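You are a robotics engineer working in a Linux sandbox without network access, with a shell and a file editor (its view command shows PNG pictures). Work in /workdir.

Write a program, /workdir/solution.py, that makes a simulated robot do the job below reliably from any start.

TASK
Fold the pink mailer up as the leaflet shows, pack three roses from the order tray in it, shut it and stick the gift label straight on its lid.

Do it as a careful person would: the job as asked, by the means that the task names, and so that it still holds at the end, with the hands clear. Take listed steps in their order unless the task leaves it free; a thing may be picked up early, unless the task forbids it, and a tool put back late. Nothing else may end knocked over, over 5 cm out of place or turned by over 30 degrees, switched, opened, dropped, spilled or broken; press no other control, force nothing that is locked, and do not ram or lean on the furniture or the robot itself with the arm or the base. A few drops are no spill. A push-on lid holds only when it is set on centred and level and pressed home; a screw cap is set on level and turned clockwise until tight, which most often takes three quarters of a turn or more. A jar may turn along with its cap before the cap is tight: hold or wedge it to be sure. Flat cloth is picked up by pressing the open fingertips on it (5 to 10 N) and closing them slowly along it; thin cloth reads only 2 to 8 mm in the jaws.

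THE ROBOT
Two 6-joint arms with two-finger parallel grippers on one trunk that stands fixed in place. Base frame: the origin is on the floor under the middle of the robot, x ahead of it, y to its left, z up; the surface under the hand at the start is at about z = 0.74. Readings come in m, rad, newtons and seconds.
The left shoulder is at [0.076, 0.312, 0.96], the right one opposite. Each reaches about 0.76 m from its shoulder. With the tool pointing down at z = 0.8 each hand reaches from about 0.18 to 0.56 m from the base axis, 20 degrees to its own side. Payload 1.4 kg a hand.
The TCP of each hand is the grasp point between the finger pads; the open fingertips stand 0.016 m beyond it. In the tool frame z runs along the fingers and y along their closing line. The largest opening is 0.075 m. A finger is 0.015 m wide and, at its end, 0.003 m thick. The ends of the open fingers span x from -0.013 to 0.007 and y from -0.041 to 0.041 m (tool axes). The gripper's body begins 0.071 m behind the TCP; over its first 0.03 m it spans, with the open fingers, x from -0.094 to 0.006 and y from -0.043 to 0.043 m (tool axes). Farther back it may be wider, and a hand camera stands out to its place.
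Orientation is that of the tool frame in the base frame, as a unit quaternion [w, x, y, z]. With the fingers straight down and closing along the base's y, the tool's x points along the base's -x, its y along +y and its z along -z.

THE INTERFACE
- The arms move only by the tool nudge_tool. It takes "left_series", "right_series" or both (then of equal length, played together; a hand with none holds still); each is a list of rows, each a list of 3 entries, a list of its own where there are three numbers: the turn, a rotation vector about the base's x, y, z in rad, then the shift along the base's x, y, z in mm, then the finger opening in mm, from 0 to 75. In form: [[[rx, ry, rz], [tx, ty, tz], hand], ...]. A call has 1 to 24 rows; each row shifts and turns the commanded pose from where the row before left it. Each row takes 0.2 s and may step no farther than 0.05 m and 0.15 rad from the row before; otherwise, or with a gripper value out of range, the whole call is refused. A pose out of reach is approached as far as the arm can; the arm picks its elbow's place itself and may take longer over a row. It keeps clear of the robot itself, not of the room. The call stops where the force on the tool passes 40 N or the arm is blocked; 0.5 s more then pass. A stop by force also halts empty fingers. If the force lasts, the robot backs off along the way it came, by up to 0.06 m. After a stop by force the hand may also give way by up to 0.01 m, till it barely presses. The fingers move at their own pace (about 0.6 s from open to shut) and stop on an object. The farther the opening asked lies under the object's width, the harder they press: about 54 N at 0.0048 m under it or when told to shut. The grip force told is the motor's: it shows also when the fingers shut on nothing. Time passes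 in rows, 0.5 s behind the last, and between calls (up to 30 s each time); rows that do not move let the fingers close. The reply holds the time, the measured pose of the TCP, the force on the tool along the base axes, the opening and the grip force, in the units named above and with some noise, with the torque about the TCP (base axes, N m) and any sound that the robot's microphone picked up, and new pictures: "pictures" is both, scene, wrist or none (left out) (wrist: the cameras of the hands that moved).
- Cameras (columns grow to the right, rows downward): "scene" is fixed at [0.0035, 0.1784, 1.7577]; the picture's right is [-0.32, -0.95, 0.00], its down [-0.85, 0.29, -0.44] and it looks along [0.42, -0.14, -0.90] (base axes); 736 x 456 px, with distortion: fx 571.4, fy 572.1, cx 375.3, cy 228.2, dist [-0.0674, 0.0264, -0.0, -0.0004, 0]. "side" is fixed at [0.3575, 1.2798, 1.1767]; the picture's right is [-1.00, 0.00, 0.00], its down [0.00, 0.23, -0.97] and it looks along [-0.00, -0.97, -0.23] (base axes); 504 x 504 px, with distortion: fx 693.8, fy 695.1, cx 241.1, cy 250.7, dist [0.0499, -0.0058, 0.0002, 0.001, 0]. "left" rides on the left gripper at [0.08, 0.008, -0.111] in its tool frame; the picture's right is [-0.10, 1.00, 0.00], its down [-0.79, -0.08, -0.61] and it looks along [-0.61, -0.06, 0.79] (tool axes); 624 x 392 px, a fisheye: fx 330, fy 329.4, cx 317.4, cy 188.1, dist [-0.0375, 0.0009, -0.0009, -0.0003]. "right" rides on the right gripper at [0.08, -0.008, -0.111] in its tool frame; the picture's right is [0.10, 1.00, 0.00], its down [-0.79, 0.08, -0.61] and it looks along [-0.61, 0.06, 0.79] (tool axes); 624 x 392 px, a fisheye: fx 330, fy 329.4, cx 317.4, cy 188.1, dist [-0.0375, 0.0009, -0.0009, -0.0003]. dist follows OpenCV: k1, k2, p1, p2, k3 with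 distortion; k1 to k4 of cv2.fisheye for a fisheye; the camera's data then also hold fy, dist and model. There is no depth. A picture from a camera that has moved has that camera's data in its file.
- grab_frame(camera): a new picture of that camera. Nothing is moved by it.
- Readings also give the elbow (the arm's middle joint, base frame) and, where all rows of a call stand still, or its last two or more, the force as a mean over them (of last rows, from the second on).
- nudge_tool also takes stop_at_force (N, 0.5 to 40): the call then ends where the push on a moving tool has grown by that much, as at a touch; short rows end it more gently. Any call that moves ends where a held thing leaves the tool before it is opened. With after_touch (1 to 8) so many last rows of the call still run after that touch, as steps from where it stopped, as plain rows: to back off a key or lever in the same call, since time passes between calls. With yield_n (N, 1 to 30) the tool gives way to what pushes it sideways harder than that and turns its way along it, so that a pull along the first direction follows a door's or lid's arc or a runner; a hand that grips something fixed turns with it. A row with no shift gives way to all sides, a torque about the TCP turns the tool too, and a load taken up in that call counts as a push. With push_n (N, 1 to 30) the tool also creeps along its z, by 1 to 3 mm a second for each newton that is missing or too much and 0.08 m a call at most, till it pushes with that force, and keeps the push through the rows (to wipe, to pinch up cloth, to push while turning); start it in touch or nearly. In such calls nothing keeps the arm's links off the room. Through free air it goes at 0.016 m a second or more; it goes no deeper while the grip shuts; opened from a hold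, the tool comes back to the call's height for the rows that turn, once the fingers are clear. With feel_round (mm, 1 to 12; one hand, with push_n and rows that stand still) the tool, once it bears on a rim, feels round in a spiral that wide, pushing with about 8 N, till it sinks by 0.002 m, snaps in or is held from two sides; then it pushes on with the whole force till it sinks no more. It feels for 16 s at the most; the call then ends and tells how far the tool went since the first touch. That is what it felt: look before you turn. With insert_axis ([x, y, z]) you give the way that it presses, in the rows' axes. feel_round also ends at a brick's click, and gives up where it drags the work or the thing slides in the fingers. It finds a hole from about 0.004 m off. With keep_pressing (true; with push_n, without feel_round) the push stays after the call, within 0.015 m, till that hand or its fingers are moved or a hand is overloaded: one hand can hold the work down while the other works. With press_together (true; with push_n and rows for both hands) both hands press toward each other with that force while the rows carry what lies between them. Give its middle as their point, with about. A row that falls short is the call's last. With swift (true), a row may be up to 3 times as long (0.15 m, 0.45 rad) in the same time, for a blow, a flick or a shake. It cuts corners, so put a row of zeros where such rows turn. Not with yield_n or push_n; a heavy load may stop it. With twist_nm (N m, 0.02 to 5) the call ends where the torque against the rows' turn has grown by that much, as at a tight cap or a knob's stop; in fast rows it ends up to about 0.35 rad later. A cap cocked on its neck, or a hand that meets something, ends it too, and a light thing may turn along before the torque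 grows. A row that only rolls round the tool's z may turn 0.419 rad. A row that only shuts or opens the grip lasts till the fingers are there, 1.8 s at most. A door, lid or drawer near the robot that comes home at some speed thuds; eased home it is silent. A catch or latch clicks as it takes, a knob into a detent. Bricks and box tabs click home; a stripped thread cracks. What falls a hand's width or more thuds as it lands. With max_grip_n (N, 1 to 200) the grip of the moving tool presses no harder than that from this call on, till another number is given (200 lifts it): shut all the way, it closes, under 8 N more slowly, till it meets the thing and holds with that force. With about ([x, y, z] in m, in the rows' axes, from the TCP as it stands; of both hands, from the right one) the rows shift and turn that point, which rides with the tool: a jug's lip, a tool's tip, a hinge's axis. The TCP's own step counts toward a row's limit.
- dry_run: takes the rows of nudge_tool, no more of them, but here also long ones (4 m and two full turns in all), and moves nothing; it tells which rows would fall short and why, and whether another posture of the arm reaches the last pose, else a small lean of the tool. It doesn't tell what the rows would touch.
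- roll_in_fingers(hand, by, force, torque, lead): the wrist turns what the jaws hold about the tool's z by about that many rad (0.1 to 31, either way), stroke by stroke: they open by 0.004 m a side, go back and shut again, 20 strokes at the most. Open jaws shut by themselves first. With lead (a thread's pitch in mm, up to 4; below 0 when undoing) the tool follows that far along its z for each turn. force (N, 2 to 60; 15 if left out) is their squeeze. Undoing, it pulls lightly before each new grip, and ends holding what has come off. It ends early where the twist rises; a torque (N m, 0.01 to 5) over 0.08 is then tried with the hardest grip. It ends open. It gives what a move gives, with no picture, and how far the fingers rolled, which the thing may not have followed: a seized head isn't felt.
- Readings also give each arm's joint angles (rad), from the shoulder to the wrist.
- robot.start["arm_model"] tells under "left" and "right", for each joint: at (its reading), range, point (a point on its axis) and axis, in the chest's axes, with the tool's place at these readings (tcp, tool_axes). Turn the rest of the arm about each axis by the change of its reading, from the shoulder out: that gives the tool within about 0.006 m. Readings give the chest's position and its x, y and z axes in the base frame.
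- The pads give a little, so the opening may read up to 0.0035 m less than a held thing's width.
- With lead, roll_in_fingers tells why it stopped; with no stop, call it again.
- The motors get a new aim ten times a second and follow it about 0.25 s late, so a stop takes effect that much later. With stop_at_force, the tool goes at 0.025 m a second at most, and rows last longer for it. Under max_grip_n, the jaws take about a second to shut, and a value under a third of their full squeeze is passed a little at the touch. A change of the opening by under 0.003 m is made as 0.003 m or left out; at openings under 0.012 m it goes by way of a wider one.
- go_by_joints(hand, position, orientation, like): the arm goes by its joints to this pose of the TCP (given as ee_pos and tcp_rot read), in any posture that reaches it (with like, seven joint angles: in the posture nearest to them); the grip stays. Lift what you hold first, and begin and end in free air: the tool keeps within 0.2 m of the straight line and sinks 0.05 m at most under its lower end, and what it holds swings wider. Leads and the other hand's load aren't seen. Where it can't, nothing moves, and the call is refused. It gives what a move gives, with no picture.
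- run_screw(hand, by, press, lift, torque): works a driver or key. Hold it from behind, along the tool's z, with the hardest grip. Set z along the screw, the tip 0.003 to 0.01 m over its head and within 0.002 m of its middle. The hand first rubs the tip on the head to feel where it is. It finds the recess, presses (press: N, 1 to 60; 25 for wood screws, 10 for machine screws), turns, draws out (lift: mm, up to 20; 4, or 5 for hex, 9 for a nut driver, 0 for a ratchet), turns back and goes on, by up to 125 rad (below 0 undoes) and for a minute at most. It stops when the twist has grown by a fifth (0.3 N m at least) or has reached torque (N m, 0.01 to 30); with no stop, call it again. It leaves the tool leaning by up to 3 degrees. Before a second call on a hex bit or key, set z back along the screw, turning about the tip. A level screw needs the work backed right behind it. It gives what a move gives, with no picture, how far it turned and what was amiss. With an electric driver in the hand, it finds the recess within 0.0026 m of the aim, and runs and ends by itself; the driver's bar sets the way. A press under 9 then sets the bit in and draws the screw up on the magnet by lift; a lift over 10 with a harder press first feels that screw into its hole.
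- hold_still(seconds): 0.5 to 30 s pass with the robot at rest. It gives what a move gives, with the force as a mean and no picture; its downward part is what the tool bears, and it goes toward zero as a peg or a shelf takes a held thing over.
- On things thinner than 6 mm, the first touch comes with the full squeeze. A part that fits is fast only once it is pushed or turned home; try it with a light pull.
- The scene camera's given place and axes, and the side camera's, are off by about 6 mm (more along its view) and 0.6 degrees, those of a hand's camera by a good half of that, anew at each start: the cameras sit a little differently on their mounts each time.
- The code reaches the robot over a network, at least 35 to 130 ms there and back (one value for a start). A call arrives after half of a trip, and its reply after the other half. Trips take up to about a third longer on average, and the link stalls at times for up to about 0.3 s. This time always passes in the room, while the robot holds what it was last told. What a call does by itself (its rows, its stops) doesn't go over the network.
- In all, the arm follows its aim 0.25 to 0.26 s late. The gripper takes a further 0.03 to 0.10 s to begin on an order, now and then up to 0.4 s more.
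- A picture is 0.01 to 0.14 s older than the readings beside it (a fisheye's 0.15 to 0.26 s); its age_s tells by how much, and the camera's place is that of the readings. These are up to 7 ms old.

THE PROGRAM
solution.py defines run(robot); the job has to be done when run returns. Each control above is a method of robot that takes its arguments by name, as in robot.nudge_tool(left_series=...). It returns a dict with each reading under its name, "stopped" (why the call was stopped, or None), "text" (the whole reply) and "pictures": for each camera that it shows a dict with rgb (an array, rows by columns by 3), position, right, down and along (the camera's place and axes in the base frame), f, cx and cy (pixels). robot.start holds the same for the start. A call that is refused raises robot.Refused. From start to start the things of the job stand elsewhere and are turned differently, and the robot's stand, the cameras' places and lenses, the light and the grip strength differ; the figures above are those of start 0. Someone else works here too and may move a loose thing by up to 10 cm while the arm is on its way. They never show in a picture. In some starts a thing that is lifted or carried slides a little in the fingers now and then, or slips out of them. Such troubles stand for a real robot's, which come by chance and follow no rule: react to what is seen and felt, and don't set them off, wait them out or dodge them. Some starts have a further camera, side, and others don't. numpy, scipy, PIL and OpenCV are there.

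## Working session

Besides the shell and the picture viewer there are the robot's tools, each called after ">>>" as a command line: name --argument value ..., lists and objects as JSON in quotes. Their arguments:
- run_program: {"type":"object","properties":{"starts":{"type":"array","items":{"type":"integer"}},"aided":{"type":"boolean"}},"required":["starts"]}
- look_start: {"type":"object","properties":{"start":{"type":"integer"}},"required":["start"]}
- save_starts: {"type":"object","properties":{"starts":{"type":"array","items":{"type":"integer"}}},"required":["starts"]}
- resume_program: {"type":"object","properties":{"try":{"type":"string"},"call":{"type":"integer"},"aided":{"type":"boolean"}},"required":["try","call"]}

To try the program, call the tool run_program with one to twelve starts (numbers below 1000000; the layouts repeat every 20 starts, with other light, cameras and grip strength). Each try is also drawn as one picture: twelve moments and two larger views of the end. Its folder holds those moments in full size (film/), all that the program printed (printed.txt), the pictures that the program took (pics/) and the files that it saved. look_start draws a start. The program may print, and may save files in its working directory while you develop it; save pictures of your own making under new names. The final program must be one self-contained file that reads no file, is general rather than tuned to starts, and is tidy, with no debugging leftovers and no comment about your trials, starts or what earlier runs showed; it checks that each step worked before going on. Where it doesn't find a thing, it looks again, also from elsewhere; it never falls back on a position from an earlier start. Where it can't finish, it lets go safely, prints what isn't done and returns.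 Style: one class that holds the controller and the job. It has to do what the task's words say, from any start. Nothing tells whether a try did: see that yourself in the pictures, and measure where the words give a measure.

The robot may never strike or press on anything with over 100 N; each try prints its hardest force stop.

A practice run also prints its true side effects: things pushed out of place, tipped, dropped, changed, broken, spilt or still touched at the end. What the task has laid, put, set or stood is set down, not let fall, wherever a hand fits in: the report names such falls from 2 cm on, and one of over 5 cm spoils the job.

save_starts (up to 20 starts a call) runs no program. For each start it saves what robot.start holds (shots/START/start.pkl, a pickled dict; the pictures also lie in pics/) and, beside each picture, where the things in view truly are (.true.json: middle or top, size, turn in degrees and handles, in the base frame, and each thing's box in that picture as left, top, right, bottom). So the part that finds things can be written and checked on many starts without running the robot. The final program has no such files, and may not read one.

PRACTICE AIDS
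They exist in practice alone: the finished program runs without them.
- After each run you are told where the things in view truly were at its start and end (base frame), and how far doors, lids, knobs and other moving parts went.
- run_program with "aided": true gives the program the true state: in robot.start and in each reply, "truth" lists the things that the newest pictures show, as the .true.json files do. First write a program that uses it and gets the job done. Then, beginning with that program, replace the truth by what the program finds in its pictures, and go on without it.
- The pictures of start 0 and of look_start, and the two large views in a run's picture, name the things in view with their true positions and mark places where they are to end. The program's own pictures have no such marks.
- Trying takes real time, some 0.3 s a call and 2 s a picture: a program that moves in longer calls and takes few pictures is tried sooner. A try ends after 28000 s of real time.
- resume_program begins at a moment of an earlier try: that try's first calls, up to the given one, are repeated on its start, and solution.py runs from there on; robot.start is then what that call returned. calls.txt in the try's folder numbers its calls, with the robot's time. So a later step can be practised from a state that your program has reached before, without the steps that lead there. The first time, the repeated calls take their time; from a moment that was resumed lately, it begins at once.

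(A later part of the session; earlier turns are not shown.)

```bash
cd /workdir && cat src/c_see.py
```

```text
    # ------------------------------------------------------------------ pictures

    def scene_view(self):
        picture = self.robot.grab_frame(camera='scene')['pictures']['scene']
        given = picture['position'], np.transpose([picture['right'], picture['down'], picture['along']])
        return self.masked(View(picture, *(self.scene_camera or given)))

    def masked(self, view):
        """The View with the pixels marked that the arms may hide."""
        hidden = np.zeros(view.picture['rgb'].shape[:2], np.uint8)
        for side in NAME:
            q = self.solve(side, *self.tool(side))
            middles, radii = self.balls(side, q, self.gap(side))
            middles, radii = np.vstack([middles, np.linspace(*self.chain(side, q)[3][1:3], 6)]), np.r_[radii, [0.06] * 6]
            ahead = (middles - view.position) @ view.axes[:, 2] > radii + 0.01
            sizes = view.picture['f'] * (radii / np.linalg.norm(middles - view.position, axis=1) + 0.02)
            for pixel, size in zip(self.project(view, middles)[ahead], sizes[ahead]):
                cv2.circle(hidden, np.int32(np.clip(pixel, -9999, 9999)), int(size), 1, -1)
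        return view._replace(hidden=hidden > 0)

    def hand_view(self, side):
        self.wait(0.5)
        camera = self.true_camera(side, *self.strain(side, *self.reading(side)), self.error[side])
        return self.masked(View(self.robot.grab_frame(camera=NAME[side])['pictures'][NAME[side]], *camera))

    def viewpoints(self, side, target, scatter, farthest):
        """Many postures, well clear of everything, from which the hand's camera sees the target."""
        spin, back, out, distance = self.random.uniform([-2.2, -0.6, -0.5, 0.2], [2.2, 0.5, 0.9, farthest], (3000, 4)).T
        axes = self.rot(0, -side * out) @ self.rot(1, back) @ self.rot(2, spin) @ DOWN
        target = target + self.random.uniform(-scatter, scatter, (3000, 3)) * [1, 1, 0]
        q, spare = self.reach(side, target - axes @ SIGHT * distance[:, None] - axes @ CAMERA, axes)
        middles, radii = self.balls(side, q, 0)
        return q[(spare > 14) & (self.clearance(side, q, 0) > 50) & ((middles[..., 2] - radii).min(1) > TABLE + 0.09)]

    def look_at(self, side, target):
        """A View of the target from close above."""
        q = np.vstack([self.viewpoints(side, target, 0.005, 0.25), self.joints(side)])
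        cost = np.linalg.norm(q - q[-1], axis=1) + 8 * (self.chain(side, q)[1] @ SIGHT)[:, 2]
        self.travel(side, self.posture(side, q[np.argmin([*cost[:-1], np.inf])]))
        return self.hand_view(side)

    @staticmethod
    def project(view, points):
        picture, d = view.picture, view.picture['dist']
        x, y, z = np.moveaxis((points - view.position) @ view.axes, -1, 0)
        if picture['model'] == 'fisheye':
            r = np.hypot(x, y) + 1e-12
            angle = np.arctan2(r, z)
            scale = angle * np.polyval([*d[3::-1], 1], np.minimum(angle, 1.5) ** 2) / r
            x, y = x * scale, y * scale
        else:
            x, y = x / z, y / z
            r2 = x * x + y * y
            scale = np.polyval([d[4], d[1], d[0], 1], r2) + 2 * (d[2] * y + d[3] * x)
            x, y = x * scale + d[3] * r2, y * scale + d[2] * r2
        return np.stack([picture['f'] * x + picture['cx'], picture['fy'] * y + picture['cy']], -1)

    @staticmethod
    def colours(view, pixels):
        """The picture's colours at a grid of pixels; black outside it."""
        return cv2.remap(view.picture['rgb'].astype(np.float32), pixels.astype(np.float32), None, cv2.INTER_LINEAR)

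    @staticmethod
    def visible(view, pixels):
        column, row = np.moveaxis(np.int32(np.clip(pixels + 1.5, 0, np.add(view.hidden.shape[::-1], 1))), -1, 0)
        return np.pad(~view.hidden, 1)[row, column]

    @staticmethod
    def tints(rgb):
        """Where colours are those of the card, the roses or the tray, and how cool and how bright they are."""
        r, g, b = np.moveaxis(np.log(rgb + np.float32(4)), -1, 0)
        flush = r - g + 0.65 * (b - g)
        return {'pink': (flush > 0.19) & (r - g > 0.14) & (r - g < 0.75) & (b - g > -0.08), 'red': flush > 0.85,
                'teal': (r - g < -0.4) & (g > 3), 'cool': np.minimum(b - r, 0.1), 'bright': b}

    def from_above(self, views, height, middle=(0.55, 0), half=(0.45, 0.75), step=0.004, slope=np.eye(3)):
        """A grid on a level or sloping plane at this height over the table, and the tints seen there (wood if hidden)."""
        x, y = np.meshgrid(*(np.arange(-h, h, step) for h in half))
        points = np.dstack([x, y, 0 * x]) @ slope.T + [*middle[:2], TABLE + height]
        total, count = np.array([0.8, 0.65, 0.5]), 0.01
        for view in views:
            pixels = self.project(view, points)
            seen = self.visible(view, pixels)[..., None]
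            total, count = total + seen * self.colours(view, pixels), count + seen
        return points, self.tints(total / count)

    def match(self, plan, cues, yaws):
        """The score, place and yaw at which a thing fits a view from above best.

        Each cue is a tint, outlines (mm) within which it is strong, and outlines within which it is weak.
        The score is the geometric mean of the cues' contrasts.
        """
        points, tints = plan
        step, best = 1000 * np.linalg.norm(points[0, 1] - points[0, 0]), (-np.inf,)
        size = int(max(np.linalg.norm(np.vstack(weak), axis=1).max() for _, _, weak in cues) / step) + 2

        def kernel(outlines, yaw):
            mask = np.zeros((2 * size + 1,) * 2, np.uint8)
            for outline in outlines:
                corners = 16 * (outline @ self.rot(2, yaw)[:2, :2].T / step + size)
                cv2.fillPoly(mask, [np.int32(corners)], 255, cv2.LINE_AA, 4)
            return np.float32(mask / mask.sum())
        for yaw in np.radians(yaws):
            contrasts = [cv2.filter2D(np.float32(tints[tint]), -1, kernel(strong, yaw) - kernel(weak, yaw),
                                      borderType=cv2.BORDER_REPLICATE) for tint, strong, weak in cues]
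            score = np.prod(np.maximum(contrasts, 0), 0) ** (1 / len(cues))
            if score.max() > best[0]:
                best = score.max(), points.reshape(-1, 3)[score.argmax()], yaw
        return best

    @staticmethod
    def oblong(front, back, half_width, middle=0):
        return np.array([(front, -half_width), (back, -half_width), (back, half_width), (front, half_width)]) + [0, middle]

    # ------------------------------------------------------------------ finding things

    def find_blank(self, views):
        """Finds the flat blank by its shape."""
        card = list(OUTLINE.values())
        cues = [('pink', card, [(outline - [50, 0]) * 1.22 + [50, 0] for outline in card])]
        score, place, yaw = self.match(self.from_above(views, 0), cues, range(-180, 180, 3))
        return (place, yaw) if score > 0.15 else None

    def find_leaflet(self, views):
        """Finds the leaflet's foot; all that is behind its leaning face counts as taken."""
        cues = [('bright', [self.oblong(0, 20, 50, v)], [self.oblong(-20, 0, 50, v)]) for v in (-160, 160)]
        cues += [('cool', [self.oblong(0, 25, 208)], [self.oblong(-20, 0, 208), *(self.oblong(-20, 10, 25, v) for v in (245, -245))])]
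        score, place, yaw = self.match(self.from_above(views, 0, self.origin[:2] + [0.35, 0], (0.2, 0.5)), cues, range(-30, 31))
        if score > 0.3:
            axes = self.rot(2, yaw) @ self.rot(1, 0.35)
            self.things['leaflet'] = Block(place + axes @ [0.1, 0, 0.3], axes, np.array([0.1, 0.215, 0.3]))
        self.last_score = score
        return score > 0.3

    def find_tray(self, views):
        cues = [('teal', [self.oblong(-80, 80, 110)], [self.oblong(-100, 100, 130)])]
        score, place, yaw = self.match(self.from_above(views, 0.01, (0.45, 0), (0.35, 0.7)), cues, range(0, 180, 3))
        if score > 0.09:
            self.things['tray'] = Block(place - [0, 0, 0.01], self.rot(2, yaw), np.array([0.08, 0.11, 0.014]))
        self.last_score = score
        return score > 0.09

    def label_cues(self):
        return [*(('bright', [self.oblong(-37, 37, 4, 21 * side)], [self.oblong(-37, 37, 4, 29 * side)]) for side in NAME),
                *(('bright', [self.oblong(29.5 * end, 37.5 * end, 25)], [self.oblong(37.5 * end, 45.5 * end, 25)])
                  for end in (FRONT, BACK))]

    def find_roses(self, views, middle, half):
        """The places on the table of all that looks like a rose within a square."""
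        points, tints = self.from_above(views, 0.035, middle, (half, half), 0.0015)
        red = cv2.morphologyEx(np.uint8(tints['red']), cv2.MORPH_CLOSE, np.ones((5, 5), np.uint8))
        depth = cv2.GaussianBlur(1.5 * cv2.distanceTransform(red, cv2.DIST_L2, 5), (0, 0), 3)
        places = []
        while depth.max() > 9:
            places.append(points.reshape(-1, 3)[depth.argmax()] - [0, 0, 0.035])
            depth[np.linalg.norm((points - places[-1])[..., :2], axis=2) < 0.034] = 0
        return places

    def find_label(self, views, middle=(0.52, -0.35), half=(0.3, 0.35), step=0.003, yaws=range(-80, 81, 4)):
        """Finds the bright label that stands out over the edge of the dark feeder."""
        top, round_it = self.oblong(42, 100, 55), self.oblong(-80, 150, 120)
        cues = [*self.label_cues(), ('bright', [self.oblong(-37, 37, 25)], [top]), ('cool', [top], [round_it])]
        score, place, yaw = self.match(self.from_above(views, LABEL_HEIGHT, middle, half, step), cues, yaws)
        if score > 0.33:
            self.label, axes = (place, yaw), self.rot(2, yaw)
            self.things['feeder'] = Block(place + axes @ [0.045, 0, -LABEL_HEIGHT], axes, np.array([0.06, 0.06, 0.076]))
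            self.things['label'] = Block(place, axes, np.array([0.038, 0.025, 0.004]))
        self.last_score = score
        return score > 0.33

    def survey(self, views):
        """Notes where the things round the mailer stand, from the first View that shows each; tells if all are seen."""
        found = [any(find([view]) for view in views) for find in (self.find_leaflet, self.find_label, self.find_tray)]
        if found[2]:
            self.note_roses(self.find_roses(views[:1], self.things['tray'].middle, 0.14))
        return all(found)

    def note_roses(self, places):
        self.roses = places
        self.things = {name: block for name, block in self.things.items() if not name.startswith('rose')}
        for number, place in enumerate(places):
            self.things[f'rose {number}'] = Block(place, np.eye(3), np.array([0.022, 0.022, 0.056]))

    # ------------------------------------------------------------------ calibration on the flat blank

    def rim_points(self):
        """Points along the flat blank's rim, and the way that it runs there with the card on its right."""
        points, ways = [], []
        for line in RIM:
            for a, b in np.stack([line[:-1], line[1:]], 1):
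                length = np.linalg.norm(b - a)
                for share in np.linspace(3, length - 3, int(length / 4) * (length > 7)) / length:
                    points += [(*(a + share * (b - a)) * [1, side], 2.5) for side in NAME]
                    ways += [(*(b - a) / length * [side, 1], 0) for side in NAME]
        return self.to_base(points), ways @ self.rot(2, self.yaw).T

    def find_rim(self, view, pixels, outward, reach):
        """Where pink turns to wood on lines across the rim, and whether it does."""
        along = np.arange(-reach - 3, reach + 3.01, 0.5)
        rgb = self.colours(view, pixels[:, None] + outward[:, None] * along[:, None])
        flush, light = rgb @ [1, -2, 1], rgb.sum(-1) + 20
        drop = sum(flush[:, k:k - 12] - flush[:, k + 4:k - 8] for k in (3, 4, 5)) / 3
        inside = flush[:, :-12] / light[:, :-12]
        score = drop / light[:, :-12] * ((inside > 0.08) & (inside < 0.35) & (light[:, 12:] > 0.33 * light[:, :-12]))
        at = np.clip(np.argmax(score * (1 - 0.3 * np.abs(along[6:-6]) / reach), 1), 1, score.shape[1] - 2)
        each = np.arange(len(pixels))
        before, peak, after = drop[each, at - 1], drop[each, at], drop[each, at + 1]
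        offset = along[at + 6] + 0.5 * np.clip(0.5 * (before - after) / np.minimum(before - 2 * peak + after, -1e-6), -1, 1)
        return pixels + outward * offset[:, None], score[each, at] > 0.035

    def place_camera(self, view, reaches, spread=(1, 1)):
        """The View with its camera put where the blank's rim fits the picture, or None."""
        points, ways = self.rim_points()
        change = np.zeros(6)

        def moved(change):
            return View(view.picture, view.position + change[:3], self.matrix(change[3:]) @ view.axes, view.hidden)

        def misses(change):
            pixels = np.sum((self.project(moved(change), points[seen]) - found[seen]) * outward[seen], 1)
            return np.r_[pixels, change / np.repeat(spread, 3)]
        for reach in reaches:
            pixels = self.project(moved(change), points)
            outward = (self.project(moved(change), points + 1e-4 * ways) - pixels)[:, ::-1] * [1, -1]
            outward /= np.linalg.norm(outward, axis=1)[:, None]
            found, seen = self.find_rim(view, pixels, outward, reach)
            seen &= self.visible(view, found)
            fit = least_squares(misses, change, loss='cauchy', f_scale=reach / 5, x_scale=[1, 1, 1, 4, 4, 4])
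            change = fit.x
        return moved(change) if seen.sum() > 100 and np.median(np.abs(fit.fun)) < 0.5 else None

    def sighting_ways(self, side, count=16):
        """Poses, as unlike as can be, from which the hand's camera sees the blank; in the order of a short tour."""
        q = self.viewpoints(side, self.origin + [0.02, 0, 0], 0.045, 0.36)
        gaps = cdist(*[q * [2, 1.5, 1, 1, 1, 0.7]] * 2)
        chosen = [0]
        while len(chosen) < count:
            chosen.append(gaps[chosen].min(0).argmax())
        return [self.posture(side, q[k]) for k in sorted(chosen, key=lambda k: q[k, 5])]

    def placed(self, sight):
        side, joints, view = sight
        return View(view.picture, *self.true_camera(side, *joints, self.error[side]), view.hidden)

    def fit_errors(self, sights):
        """Fits both arms' errors and the blank's place to the pictures; tells whether they agree."""
        spread = np.r_[ERROR_SPREAD, ERROR_SPREAD, 0.015, 0.015, 0.03]
        for reaches in ((50, 40, 30, 20, 12, 6, 3, 3), (20, 12, 6, 3, 3)):
            placed = []
            for sight in sights:
                view = self.place_camera(self.placed(sight), reaches)
                if view:
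                    placed.append((*sight[:2], view))

            def unpack(values):
                *errors, shift, yaw = np.split(values * spread, [len(ERROR), -3, -1])
                return dict(zip(NAME, ERROR + errors)), np.r_[shift, 0], yaw[0]

            def misses(values):
                errors, shift, yaw = unpack(values)
                turn, each = self.rot(2, yaw), []
                for side, joints, view in placed:
                    position, axes = self.true_camera(side, *joints, errors[side])
                    ahead = self.origin + shift + turn @ (view.position + 0.2 * view.axes[:, 2] - self.origin)
                    twist = axes @ (turn @ view.axes).T
                    each.append(np.r_[(position + 0.2 * axes[:, 2] - ahead) / 0.0004, twist[[2, 0, 1], [1, 2, 0]] / 0.00175])
                return np.r_[np.ravel(each), values]
            fit = least_squares(misses, np.zeros(len(spread)), max_nfev=4)
            fit = least_squares(misses, fit.x, loss='cauchy', f_scale=3, ftol=1e-3)
            self.error, shift, yaw = unpack(fit.x)
            self.origin, self.yaw = self.origin + shift, self.yaw + yaw
        good = np.abs(fit.fun[:6 * len(placed)]).reshape(-1, 6).max(1) < 5
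        self.last_score = (len(placed), good.sum(), np.std(fit.fun[:6 * len(placed)].reshape(-1, 6)[good]))
        return all(sum(ok for ok, each in zip(good, placed) if each[0] == side) >= 10 for side in NAME)

    def park(self, side):
        """Takes a hand up and out to its side, where it hides nothing from the scene camera."""
        self.travel(side, Way(np.array([0.25, 0.48 * side, TABLE + 0.22]), DOWN, 0, np.zeros(3), 0, 30))

    def calibrate(self):
        """Finds everything, and learns from pictures of the flat blank where the hands and the cameras truly are."""
        for side in NAME:
            self.park(side)
        scene = self.scene_view()
        blank = self.find_blank([scene])
        if not blank:
            raise self.Failed('the flat mailer is not found')
        self.origin, self.yaw = blank
        self.survey([scene])
        sights = []
        for side in NAME:
            for way in self.sighting_ways(side):
                self.travel(side, way)
                view = self.hand_view(side)
                sights.append((side, self.strain(side, *self.reading(side)), view))
            self.park(side)
        if not self.fit_errors(sights):
            raise self.Failed('the pictures of the flat mailer do not agree')
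        for side in NAME:
            self.restart_path(side)
        scene = self.place_camera(scene, (12, 8, 5, 3, 2, 2), (0.008, 0.012)) or scene
        self.scene_camera = scene[1:3]
        self.front_limit = self.rim_points()[0][:, 0].min() + 0.055
        if not self.survey([scene, *map(self.placed, sights)]):
            raise self.Failed('the leaflet, the tray or the label is not found')

    def look(self, side, changed=None):
        self.fold.update(changed or {})
        self.travel(side, self.aside(side))
        self.fit_mailer([self.hand_view(side), self.hand_view(-side), self.scene_view()], changed or {})
```

```bash
cd /workdir && cat src/f_fold.py
```

```text
    # ------------------------------------------------------------------ moves that many steps share

    def until(self, done, step, failure, tries=3):
        """Repeats a step till it has worked."""
        for attempt in range(tries):
            if done():
                return
            step(attempt)
        if not done():
            raise self.Failed(failure)

    def aside(self, side):
        """A hand's waiting place, clear of the mailer however it is folded, and with it in view."""
        return self.at(side, (-25, 205, 180), (10, 0, 25))

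    def play(self, side, path, **options):
        self.travel(side, path[0])
        self.go(side, *path[1:], **options)

    def path_press(self, side, point, turn, push):
        down = self.at(side, point, turn, force=(0, 0, -push), speed=4)
        return [self.eased(down, 40, 30), self.eased(down, 8, 15), self.eased(down, 0, 4), down]

    def press(self, side, point, turn, push):
        path = self.path_press(side, point, turn, push)
        self.play(side, path[:2])
        self.settle(side)
        self.go(side, *path[2:])

    def release(self, side, gap=None, draw=45):
        """Takes the force off a hand, opens it to this gap, and draws it back along its fingers."""
        eased = self.eased(self.way[side])
        opened = eased._replace(gap=gap or eased.gap)
        self.go(side, eased, *[opened] * 3, self.drawn(opened, 10, 6), self.drawn(opened, draw))

    def grip(self, side, path, least=1.2, most=5):
        """Follows the path with open fingers and shuts them; tells whether they hold card, and lets go if not."""
        self.play(side, path)
        self.settle(side)
        self.go(side, path[-1]._replace(gap=0), hold=4)
        held = least < self.gap(side) < most
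        if not held:
            self.release(side, path[-1].gap)
        return held

    def hold_down(self, side, push=9):
        """A hand that holds a wall presses the mailer on the table just where it is, with no strain sideways."""
        self.offset[side] = np.zeros(3)
        self.go(side, self.way[side]._replace(point=self.to_base(self.tip(side)), force=np.array([0., 0., -push])))

    def swung(self, way, end, angle):
        """This Way, turned along with the front or back wall."""
        return self.turned(way, 1, -end * angle, (54 * end, 0, 1.5))

    # ------------------------------------------------------------------ the back and front walls

    def path_pry_ear(self, side, force=8.5):
        """One fingertip pushes on the cut edge of the flat back ear and takes it up by friction."""
        turn, u = (0, 0, 12), 77

        def edge(angle, push, lift, radius=49.5):
            c, s = self.unit(angle)
            return self.at(side, (u, 85 + radius * c, radius * s), turn, 50,
                           (0, -push * c - lift * s, lift * c - push * s), 1, 4)
        return [self.at(side, (u, 142, 50), turn, 50, finger=1), self.at(side, (u, 142, 12), turn, 50, finger=1),
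                edge(0, 0, -2, 57), *(edge(0, force * share, -2) for share in (.12, .25, .45, .6, .8, 1, 1)),
                *(edge(angle, np.interp(angle, (20, 50), (force, 6)), min(2, angle / 9)) for angle in range(4, 56, 4)),
                edge(45, 2, 1), self.at(side, (u, 142, 35), turn, 50, finger=1, speed=8)]

    def path_grip_ear(self, side, angle):
        """The outer finger slides down behind the lifted back ear and stands it up; then the fingers shut on it."""
        def pad(angle, depth, gap=40, push=2.5, off=0.):
            (c, s), (co, so) = self.unit(angle), self.unit(25)
            way = self.at(side, (72, 85 + 49.5 * c + 1.5 * s - depth * so + off, 49.5 * s - depth * co),
                          (0, 0, 25), gap, (0, -push * s, push * c), 1, 5)
            return way._replace(axes=way.axes @ self.rot(1, 0.14))
        depth = min(20, 49.5 * self.unit(angle)[1] - 1)
        return [pad(angle, depth, push=0, off=8), pad(angle, depth, push=0),
                *(pad(angle + (60 - angle) * share, depth + (28 - depth) * share) for share in (.25, .5, .75, 1)),
                pad(65, 28, 26, 1), pad(65, 28, 14, 1), pad(65, 28, 0, 1, -1.5)]

    def path_lift_wall(self, side, grip):
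        """The held ear swings the back wall up till its crease gives, and is let go where the wall stays."""
        grip = self.eased(grip, speed=12)
        rest = self.swung(grip, BACK, 27)
        return [*(self.swung(grip, BACK, angle) for angle in range(7, 57, 7)), rest,
                self.shifted(rest, (0, 15 * side, 0))._replace(gap=40), self.shifted(rest, (-20, 30 * side, 60))._replace(gap=40)]

    def path_flatten_ear(self, side):
        """The shut fingers press the back ear flat again."""
        def tip(angle, push, off=4):
            point = self.spot(('ear', BACK, LEFT), (78, 118, off), {('ear', BACK, LEFT): angle})
            return self.at(side, point, (0, -20, 0), 0, (0, 0, -push), speed=8)
        return [self.eased(tip(45, 0, 12), 45, 25), tip(45, 0, 12), tip(20, 2), tip(-8, 3), tip(15, 0),
                self.eased(tip(15, 0), 70, 25)]

    def path_turn_lid_over(self, side):
        """The shut fingers go under the lifted tuck, swing the lid over the base and slide down to press the wall."""
        def tip(angle, v=50, push=1., speed=16):
            c, s = self.unit(angle)
            radius, share = np.interp(angle, (85, 130), (180, 92)), np.clip(angle / 100, 0, 1)
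            force = np.array([-s, -1.6 * (1 - share), c]) - 0.6 * (angle > 85) * np.array([c, 0, s])
            return self.at(side, (54 + radius * c + 3 * s, v - 25 * share ** 3, 3 + radius * s),
                           (0, -25 * (1 - share), np.interp(angle, (110, 170), (45, 15))), 0,
                           push * 270 / radius * force, speed=speed)
        start = self.fold['wall', BACK]
        return [tip(start + 15, 135, 0, 30), tip(start - 6, 115, 0, 20), tip(start - 6, 65, 0),
                tip(start + 3, 55, 0.6, 6), *(tip(angle) for angle in np.linspace(start + 12, 126, 10)),
                *(self.behind_wall(side, *stage) for stage in
                  ((130, 80, 3, 3), (128, 65, 4, 4), (130, 54, 5, 4), (138, 54, 7, 1), (146, 54, 9, 0), (150, 54, 14, 0)))]

    def behind_wall(self, side, angle, radius, push, slide, speed=6):
        c, s = self.unit(angle)
        return self.at(side, (54 + radius * c + 3 * s, 25, 3 + radius * s), (0, 0, 25), 0,
                       (-push * s - slide * c, 0, push * c - slide * s), speed=speed)

    def path_leave_wall(self, side):
        return [*(self.behind_wall(side, *stage) for stage in ((148, 54, 4, 0), (135, 56, 1, 0), (110, 75, 0, -1, 12))),
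                *(self.at(side, point, (0, 0, 45), speed=20) for point in ((70, 40, 120), (85, 60, 170), (85, 160, 170)))]

    def path_tip_over(self, side):
        """The shut fingers push the upright lid back till the mailer lies on it."""
        def tip(angle, v=0, push=0.3, speed=10):
            (c, s), radius = self.unit(angle), np.interp(angle, (20, 80), (155, 185))
            return self.at(side, (54 + radius * c - 5 * s, v, radius * s + 5 * c), (-80, -30 + (90 - angle) / 5, 35),
                           force=(push * s, 0, -push * c), speed=speed)
        start = self.fold['wall', BACK] + 18
        return [tip(start, 160, 0), tip(start, 0, 0, 25), *(tip(angle) for angle in (80, 65, 50, 35, 25, 18, 18, 18)),
                self.eased(tip(18), 50, 12)]

    def on_front_wall(self, side, share, gap=0, height=25):
        """The Way at which the fingers straddle the front wall, when that share of the way to standing is done.

        The tipped mailer first rocks forward as a whole, so that the crease then bends the right way.
        """
        tilt, lift = (self.fold[part] * (1 - share) for part in ('tilt', 'lift'))
        wall, push = np.interp(tilt, (5, 55), (87, self.fold['wall', FRONT])), np.interp(tilt, (45, 70), (3, 0))
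        way = self.swung(self.at(side, (-54, 30 + 0.7 * height, height), (-90, 0, 35), gap, speed=12), FRONT, tilt + wall - 90)
        c, s = self.unit(tilt)
        return self.shifted(way, (108 - 108 * c, 0, 108 * s + lift))._replace(force=np.array([0., 0., -push]))

    def path_nudge_wall(self, side, goal):
        """The shut fingers push the upright lid by its wing, so that the back wall passes to this angle."""
        now = self.fold['wall', BACK]
        way = np.sign(goal - now)

        def tip(angle, v=100, speed=12):
            return self.at(side, self.spot('lid', (185, v, 1.5 - 5.5 * way), {('wall', BACK): angle}),
                           (0, 5, 45) if way > 0 else (0, -45, 40), speed=speed)
        return [tip(now - 20 * way, 170), tip(now - 20 * way), tip(now - 4 * way), tip(goal, speed=6), tip(goal), tip(goal),
                tip(now - 12 * way, speed=8), tip(now - 12 * way, 170, 20)]

    # ------------------------------------------------------------------ the ears and the side walls

    def path_fold_ear(self, side, end, goal=162):
        """The shut fingers push a standing wall's ear round its crease, toward the wall's inner face; and the way out."""
        ear, wall = ('ear', end, LEFT), self.fold['wall', end]
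        stages = (-25, 0, 25, 50, 100, 150)
        turns = {BACK: [(5, 5, 38), (5, 5, 40), (5, -3, 42), (15, -13, 40), (45, -30, 30), (50, -40, 25)],
                 FRONT: [(30, 5, 15), (30, 0, 15), (30, -8, 15), (35, -15, 15), (35, -22, 15), (10, -17, 15)]}[end]
        walls = {BACK: (wall, 88, 90, 90, 90, 88), FRONT: [wall] * 6}[end]

        def tip(angle, push=0.3, radius=30, speed=8):
            *turn, lean = [np.interp(angle, stages, column) for column in (*np.transpose(turns), walls)]
            point, ahead = self.spot(ear, [(80 * end, 85 + radius, -4), (80 * end, 85 + radius, -3)],
                                     {ear: angle, ('wall', end): lean})
            return self.at(side, point, turn, 0, (ahead - point - [0, 0, angle > 100]) * push, speed=speed)
        start = self.fold['ear', end, side]
        return ([tip(start - 20, 0, 72, 20), tip(start - 28, 0, speed=15),
                 *(tip(angle) for angle in np.linspace(start, goal, 10)), tip(goal, 1.5)],
                [tip(goal * .75, 0), tip(goal * .45, 0), tip(goal * .3, 0, 60), self.eased(tip(goal * .3, 0, 90), 40, 25)])

    def path_roll(self, side):
        """The fingers raise a side flap, from below while it is flat, and roll it over; they straddle it and close."""
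        def pad(v, z, out, gap, force=(0, 0), speed=6, finger=-1):
            return self.at(side, (-12, v, z), (0, -33, out), gap, (0, *force), finger, speed)

        def on_flap(angles, radius, out, gap, push, inward=0.):
            fold = {(part, LEFT): angle for part, angle in zip(('outer', 'top', 'inner'), angles)}
            _, v, z = self.spot(('inner', LEFT), (0, 152.1 + radius, -3), fold)
            c, s = self.unit(sum(angles))
            return pad(v, z, out, gap, (-push * s - inward, push * c))
        if self.fold['outer', side] < 25:
            start = np.array([15, 0, 0])
            path = [pad(226, 70, 30, 0, speed=30), pad(220, 8, 30, 0, speed=12), pad(199, 8, 30, 0, (-1, 0)),
                    pad(198, 22, 30, 0, (-1.5, 0.5))]
            path += [on_flap(start + share * ([80, 35, 10] - start), 42, 30 - 15 * share, 0, 1, 1.5 - 1.5 * share)
                     for share in np.linspace(.15, 1, 6)]
            path += [on_flap(angles, 37, out, 56, 3, 1) for angles, out in
                     (((88, 35, 12), 13), ((90, 40, 20), 11), ((90, 45, 30), 8), ((90, 50, 40), 5))]
        else:
            path = [pad(v, z, out, 72, (-push, 0), 8, 1) for v, z, out, push in
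                    ((160, 70, 45, 0), (140, 22, 45, 0), (112, 30, 40, 1), (92, 45, 25, 2))]
        path += [pad(50, 45, 0, 56, (0, -5), 5), pad(52, 28, 0, 56, (2, -3), 5)]
        return path + [pad(85 - gap / 2, 30, 0, gap, (0, -1), 5) for gap in (46, 38, 30, 22, 14)]

    def tip_up(self, side):
        """The holding hand tips the mailer till this side's flap is off the table; gives how far its edge has moved."""
        hold, (tcp, axes), edge = self.way[-side], self.tool(-side), (0, 207 * side, 0)
        in_hand = (self.to_base(edge) - tcp) @ axes
        for angle in (7, 11, 15):
            self.go(-side, self.turned(hold._replace(force=0.2 * hold.force, speed=4), 0, angle * side, (0, -88 * side, 0)))
            tcp, axes = self.tool(-side)
            moved = self.to_mailer(tcp + axes @ in_hand) - edge
            self.last_score = moved
            if moved[2] > 25:
                break
        return moved * [1, 1, 0]

    def path_take_side_wall(self, side, u=-22, z=38, lean=38):
        down = self.at(side, (u, 85, z), (0, -lean, 0), 26, speed=12)
        return [self.drawn(down, 60), down]

    # ------------------------------------------------------------------ the lid

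    def on_wing(self, side, angle, gap=0, draw=0, speed=10):
        """The Way at which the fingers straddle a wing of the upright lid, or are drawn back from there."""
        way = self.turned(self.at(side, (0, 0, 0), (-90, 0, 45), gap, speed=speed), 2, side * angle, (0, 0, 0))
        way = self.turned(way, 1, 90 - self.fold['wall', BACK] - self.fold['lid'], (0, 0, 0))
        point = self.spot(('wing', side), (170, side * 108, 1.5), {('wing', side): angle})
        return self.drawn(way._replace(point=self.to_base(point)), draw, speed)

    def path_bend_wing(self, side):
        return [self.on_wing(side, angle) for angle in (15, 30, 45, 60, *[75] * 10, 60, 38)]

    def path_pinch_wing(self, side):
        """One of the open fingers pushes the upright lid's wing right round; then both pinch it against the lid."""
        wing = ('wing', LEFT)

        def pad(angle, gap=70, push=1., radius=36, speed=8):
            lid = self.fold['lid'] + np.interp(angle, (-10, 10, 40, 80), (0, 8, 8, 0))
            at, ahead = self.spot(wing, [(162, 76.4 + radius, -4), (162, 76.4 + radius, -3)], {wing: angle, 'lid': lid})
            return self.at(side, at, (90, 0, 50), gap, (ahead - at) * push, 1, speed)
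        return ([pad(-20, push=0, radius=90), pad(0, push=0, speed=15),
                 *(pad(angle, push=np.interp(angle, (45, 90), (1.6, 1))) for angle in range(30, 136, 15)),
                 pad(145, 52), pad(152, 36), pad(160, 22), pad(170, 12), pad(188, 0, 0)],
                [pad(152, 36, 0), pad(120, push=0), pad(60, push=0), pad(0, push=0, radius=94, speed=20)])

    def on_tuck(self, side, lid, tuck, gap=0, radius=33, speed=10):
        """The Way at which the fingers straddle the tuck from its tip."""
        way = self.at(side, (0, 0, 0), (90, 0, 30), gap, speed=speed)
        way = self.turned(way, 1, 90 - self.fold['wall', BACK] - lid - tuck, (0, 0, 0))
        return way._replace(point=self.to_base(self.spot('tuck', (215.5 + radius, 25 * side, 1.5),
                                                         {'lid': lid, 'tuck': tuck})))

    def path_bend_tuck(self, side):
        stages = [(0, 15), (0, 30), (0, 45), (0, 60), (-15, 85), *[(-35, 115)] * 40, (-25, 85), (-15, 60)]
        return [self.on_tuck(side, *stage) for stage in stages]

    def path_lower_lid(self, side):
        """The shut fingers push the upright lid forward from behind, till it stays half shut."""
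        def tip(angle, push=0., off=2, speed=8):
            c, s = self.unit(angle)
            force = np.array([-c, 0, -s]) + 0.8 * (angle < 45) * np.array([s, 0, -c])
            return self.at(side, self.spot('lid', (199, 8, -off), {'lid': angle}),
                           (-90, np.interp(angle, (0, 60), (22, 0)), 30), 0, push * force, speed=speed)
        start = self.fold['lid']
        return [tip(start, off=25), tip(start, off=4), *(tip(angle, 1.1) for angle in np.linspace(start, 40, 4)[1:]),
                tip(60, 0.7), *[tip(78, 0.5)] * 10, tip(50), tip(35), tip(35, off=40, speed=15)]

    def path_shut_lid(self, side):
        """The front fingertip bends the tuck in and leads it behind the front wall; the other presses the lid home."""
        def front(lid, tuck, off=1., speed=6):
            at, ahead = self.spot('tuck', [(240.5, 8, -off), (240.5, 8, 1 - off)], {'lid': lid, 'tuck': tuck})
            return self.at(side, at, (-90, -15, 30), 50, (ahead - at) * (tuck - self.fold['tuck']) / 20, -1, speed)

        def back(angle, push=0., off=1):
            return self.at(side, self.spot('lid', (165, 8, -off), {'lid': angle}), (-90, 10, 30), 60, (0, 0, -push), 1, 6)
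        lid, tuck = self.fold['lid'], self.fold['tuck']
        return [front(lid, tuck, 40), front(lid, tuck, 6, 12), front(lid, tuck), front(lid, 90),
                *(front(angle, 115) for angle in np.linspace(lid + 5, 66, 4)), front(72, 112),
                back(75, 1.5), back(82, 2), back(90, 4), *[back(90, 10)] * 10, back(90), back(90, off=40)]

    # ------------------------------------------------------------------ roses and label

    def on_rose(self, place, spin, lean, gap, rise=0, speed=25):
        """The Way at which the fingers are round the head of a rose that stands at this place."""
        axes = self.rot(2, np.radians(spin)) @ self.rot(1, -np.radians(lean)) @ DOWN
        return Way(place + [0, 0, (35 + rise) / 1000] + axes @ [0.006, 0, 0.014], axes, gap, np.zeros(3), 0, speed)

    def path_set_rose(self, slot, gap=0):
        u, v, spin, lean = slot
        return [self.on_rose(self.to_base((u - short, v, 0)), np.degrees(self.yaw) + spin, lean, gap, rise, speed)
                for short, rise, speed in ((15, 80, 20), (5, 53, 10), (0, 0, 8))]

    def on_label(self, middle, yaw, hold, u, z, gap=0, speed=10):
        """The right hand's Way for a label's near end: u along it and z over its middle; hold is slant and lean."""
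        (slant, lean), frame = np.radians(hold), self.rot(2, yaw)
        axes = frame @ self.rot(1, -lean) @ self.rot(0, slant) @ self.rot(2, -np.pi / 2) @ DOWN
        return Way(middle + frame @ [u, 0, z] / 1000, axes, gap, np.zeros(3), 0, speed)

    def path_lay_label(self, hold, middle):
        return [self.on_label(middle, self.yaw, hold, u, z, speed=4) for u, z in LAY]

    def label_hold(self):
        """The hold on the label that is easiest both at the feeder and over the lid."""
        def cost(hold):
            ways = [self.on_label(*self.label, hold, u, z) for u, z in ((-70, 25), PEEL[0], PEEL[-1])]
            ways += self.path_lay_label(hold, self.to_base(LABEL_PLACE))
            return self.awkward(RIGHT, ways, 'feeder', 'label') + abs(hold[0] - 25) + 3 * abs(hold[1] - 60)
        return min(product(range(-20, 61, 5), range(45, 71, 5)), key=cost)
```

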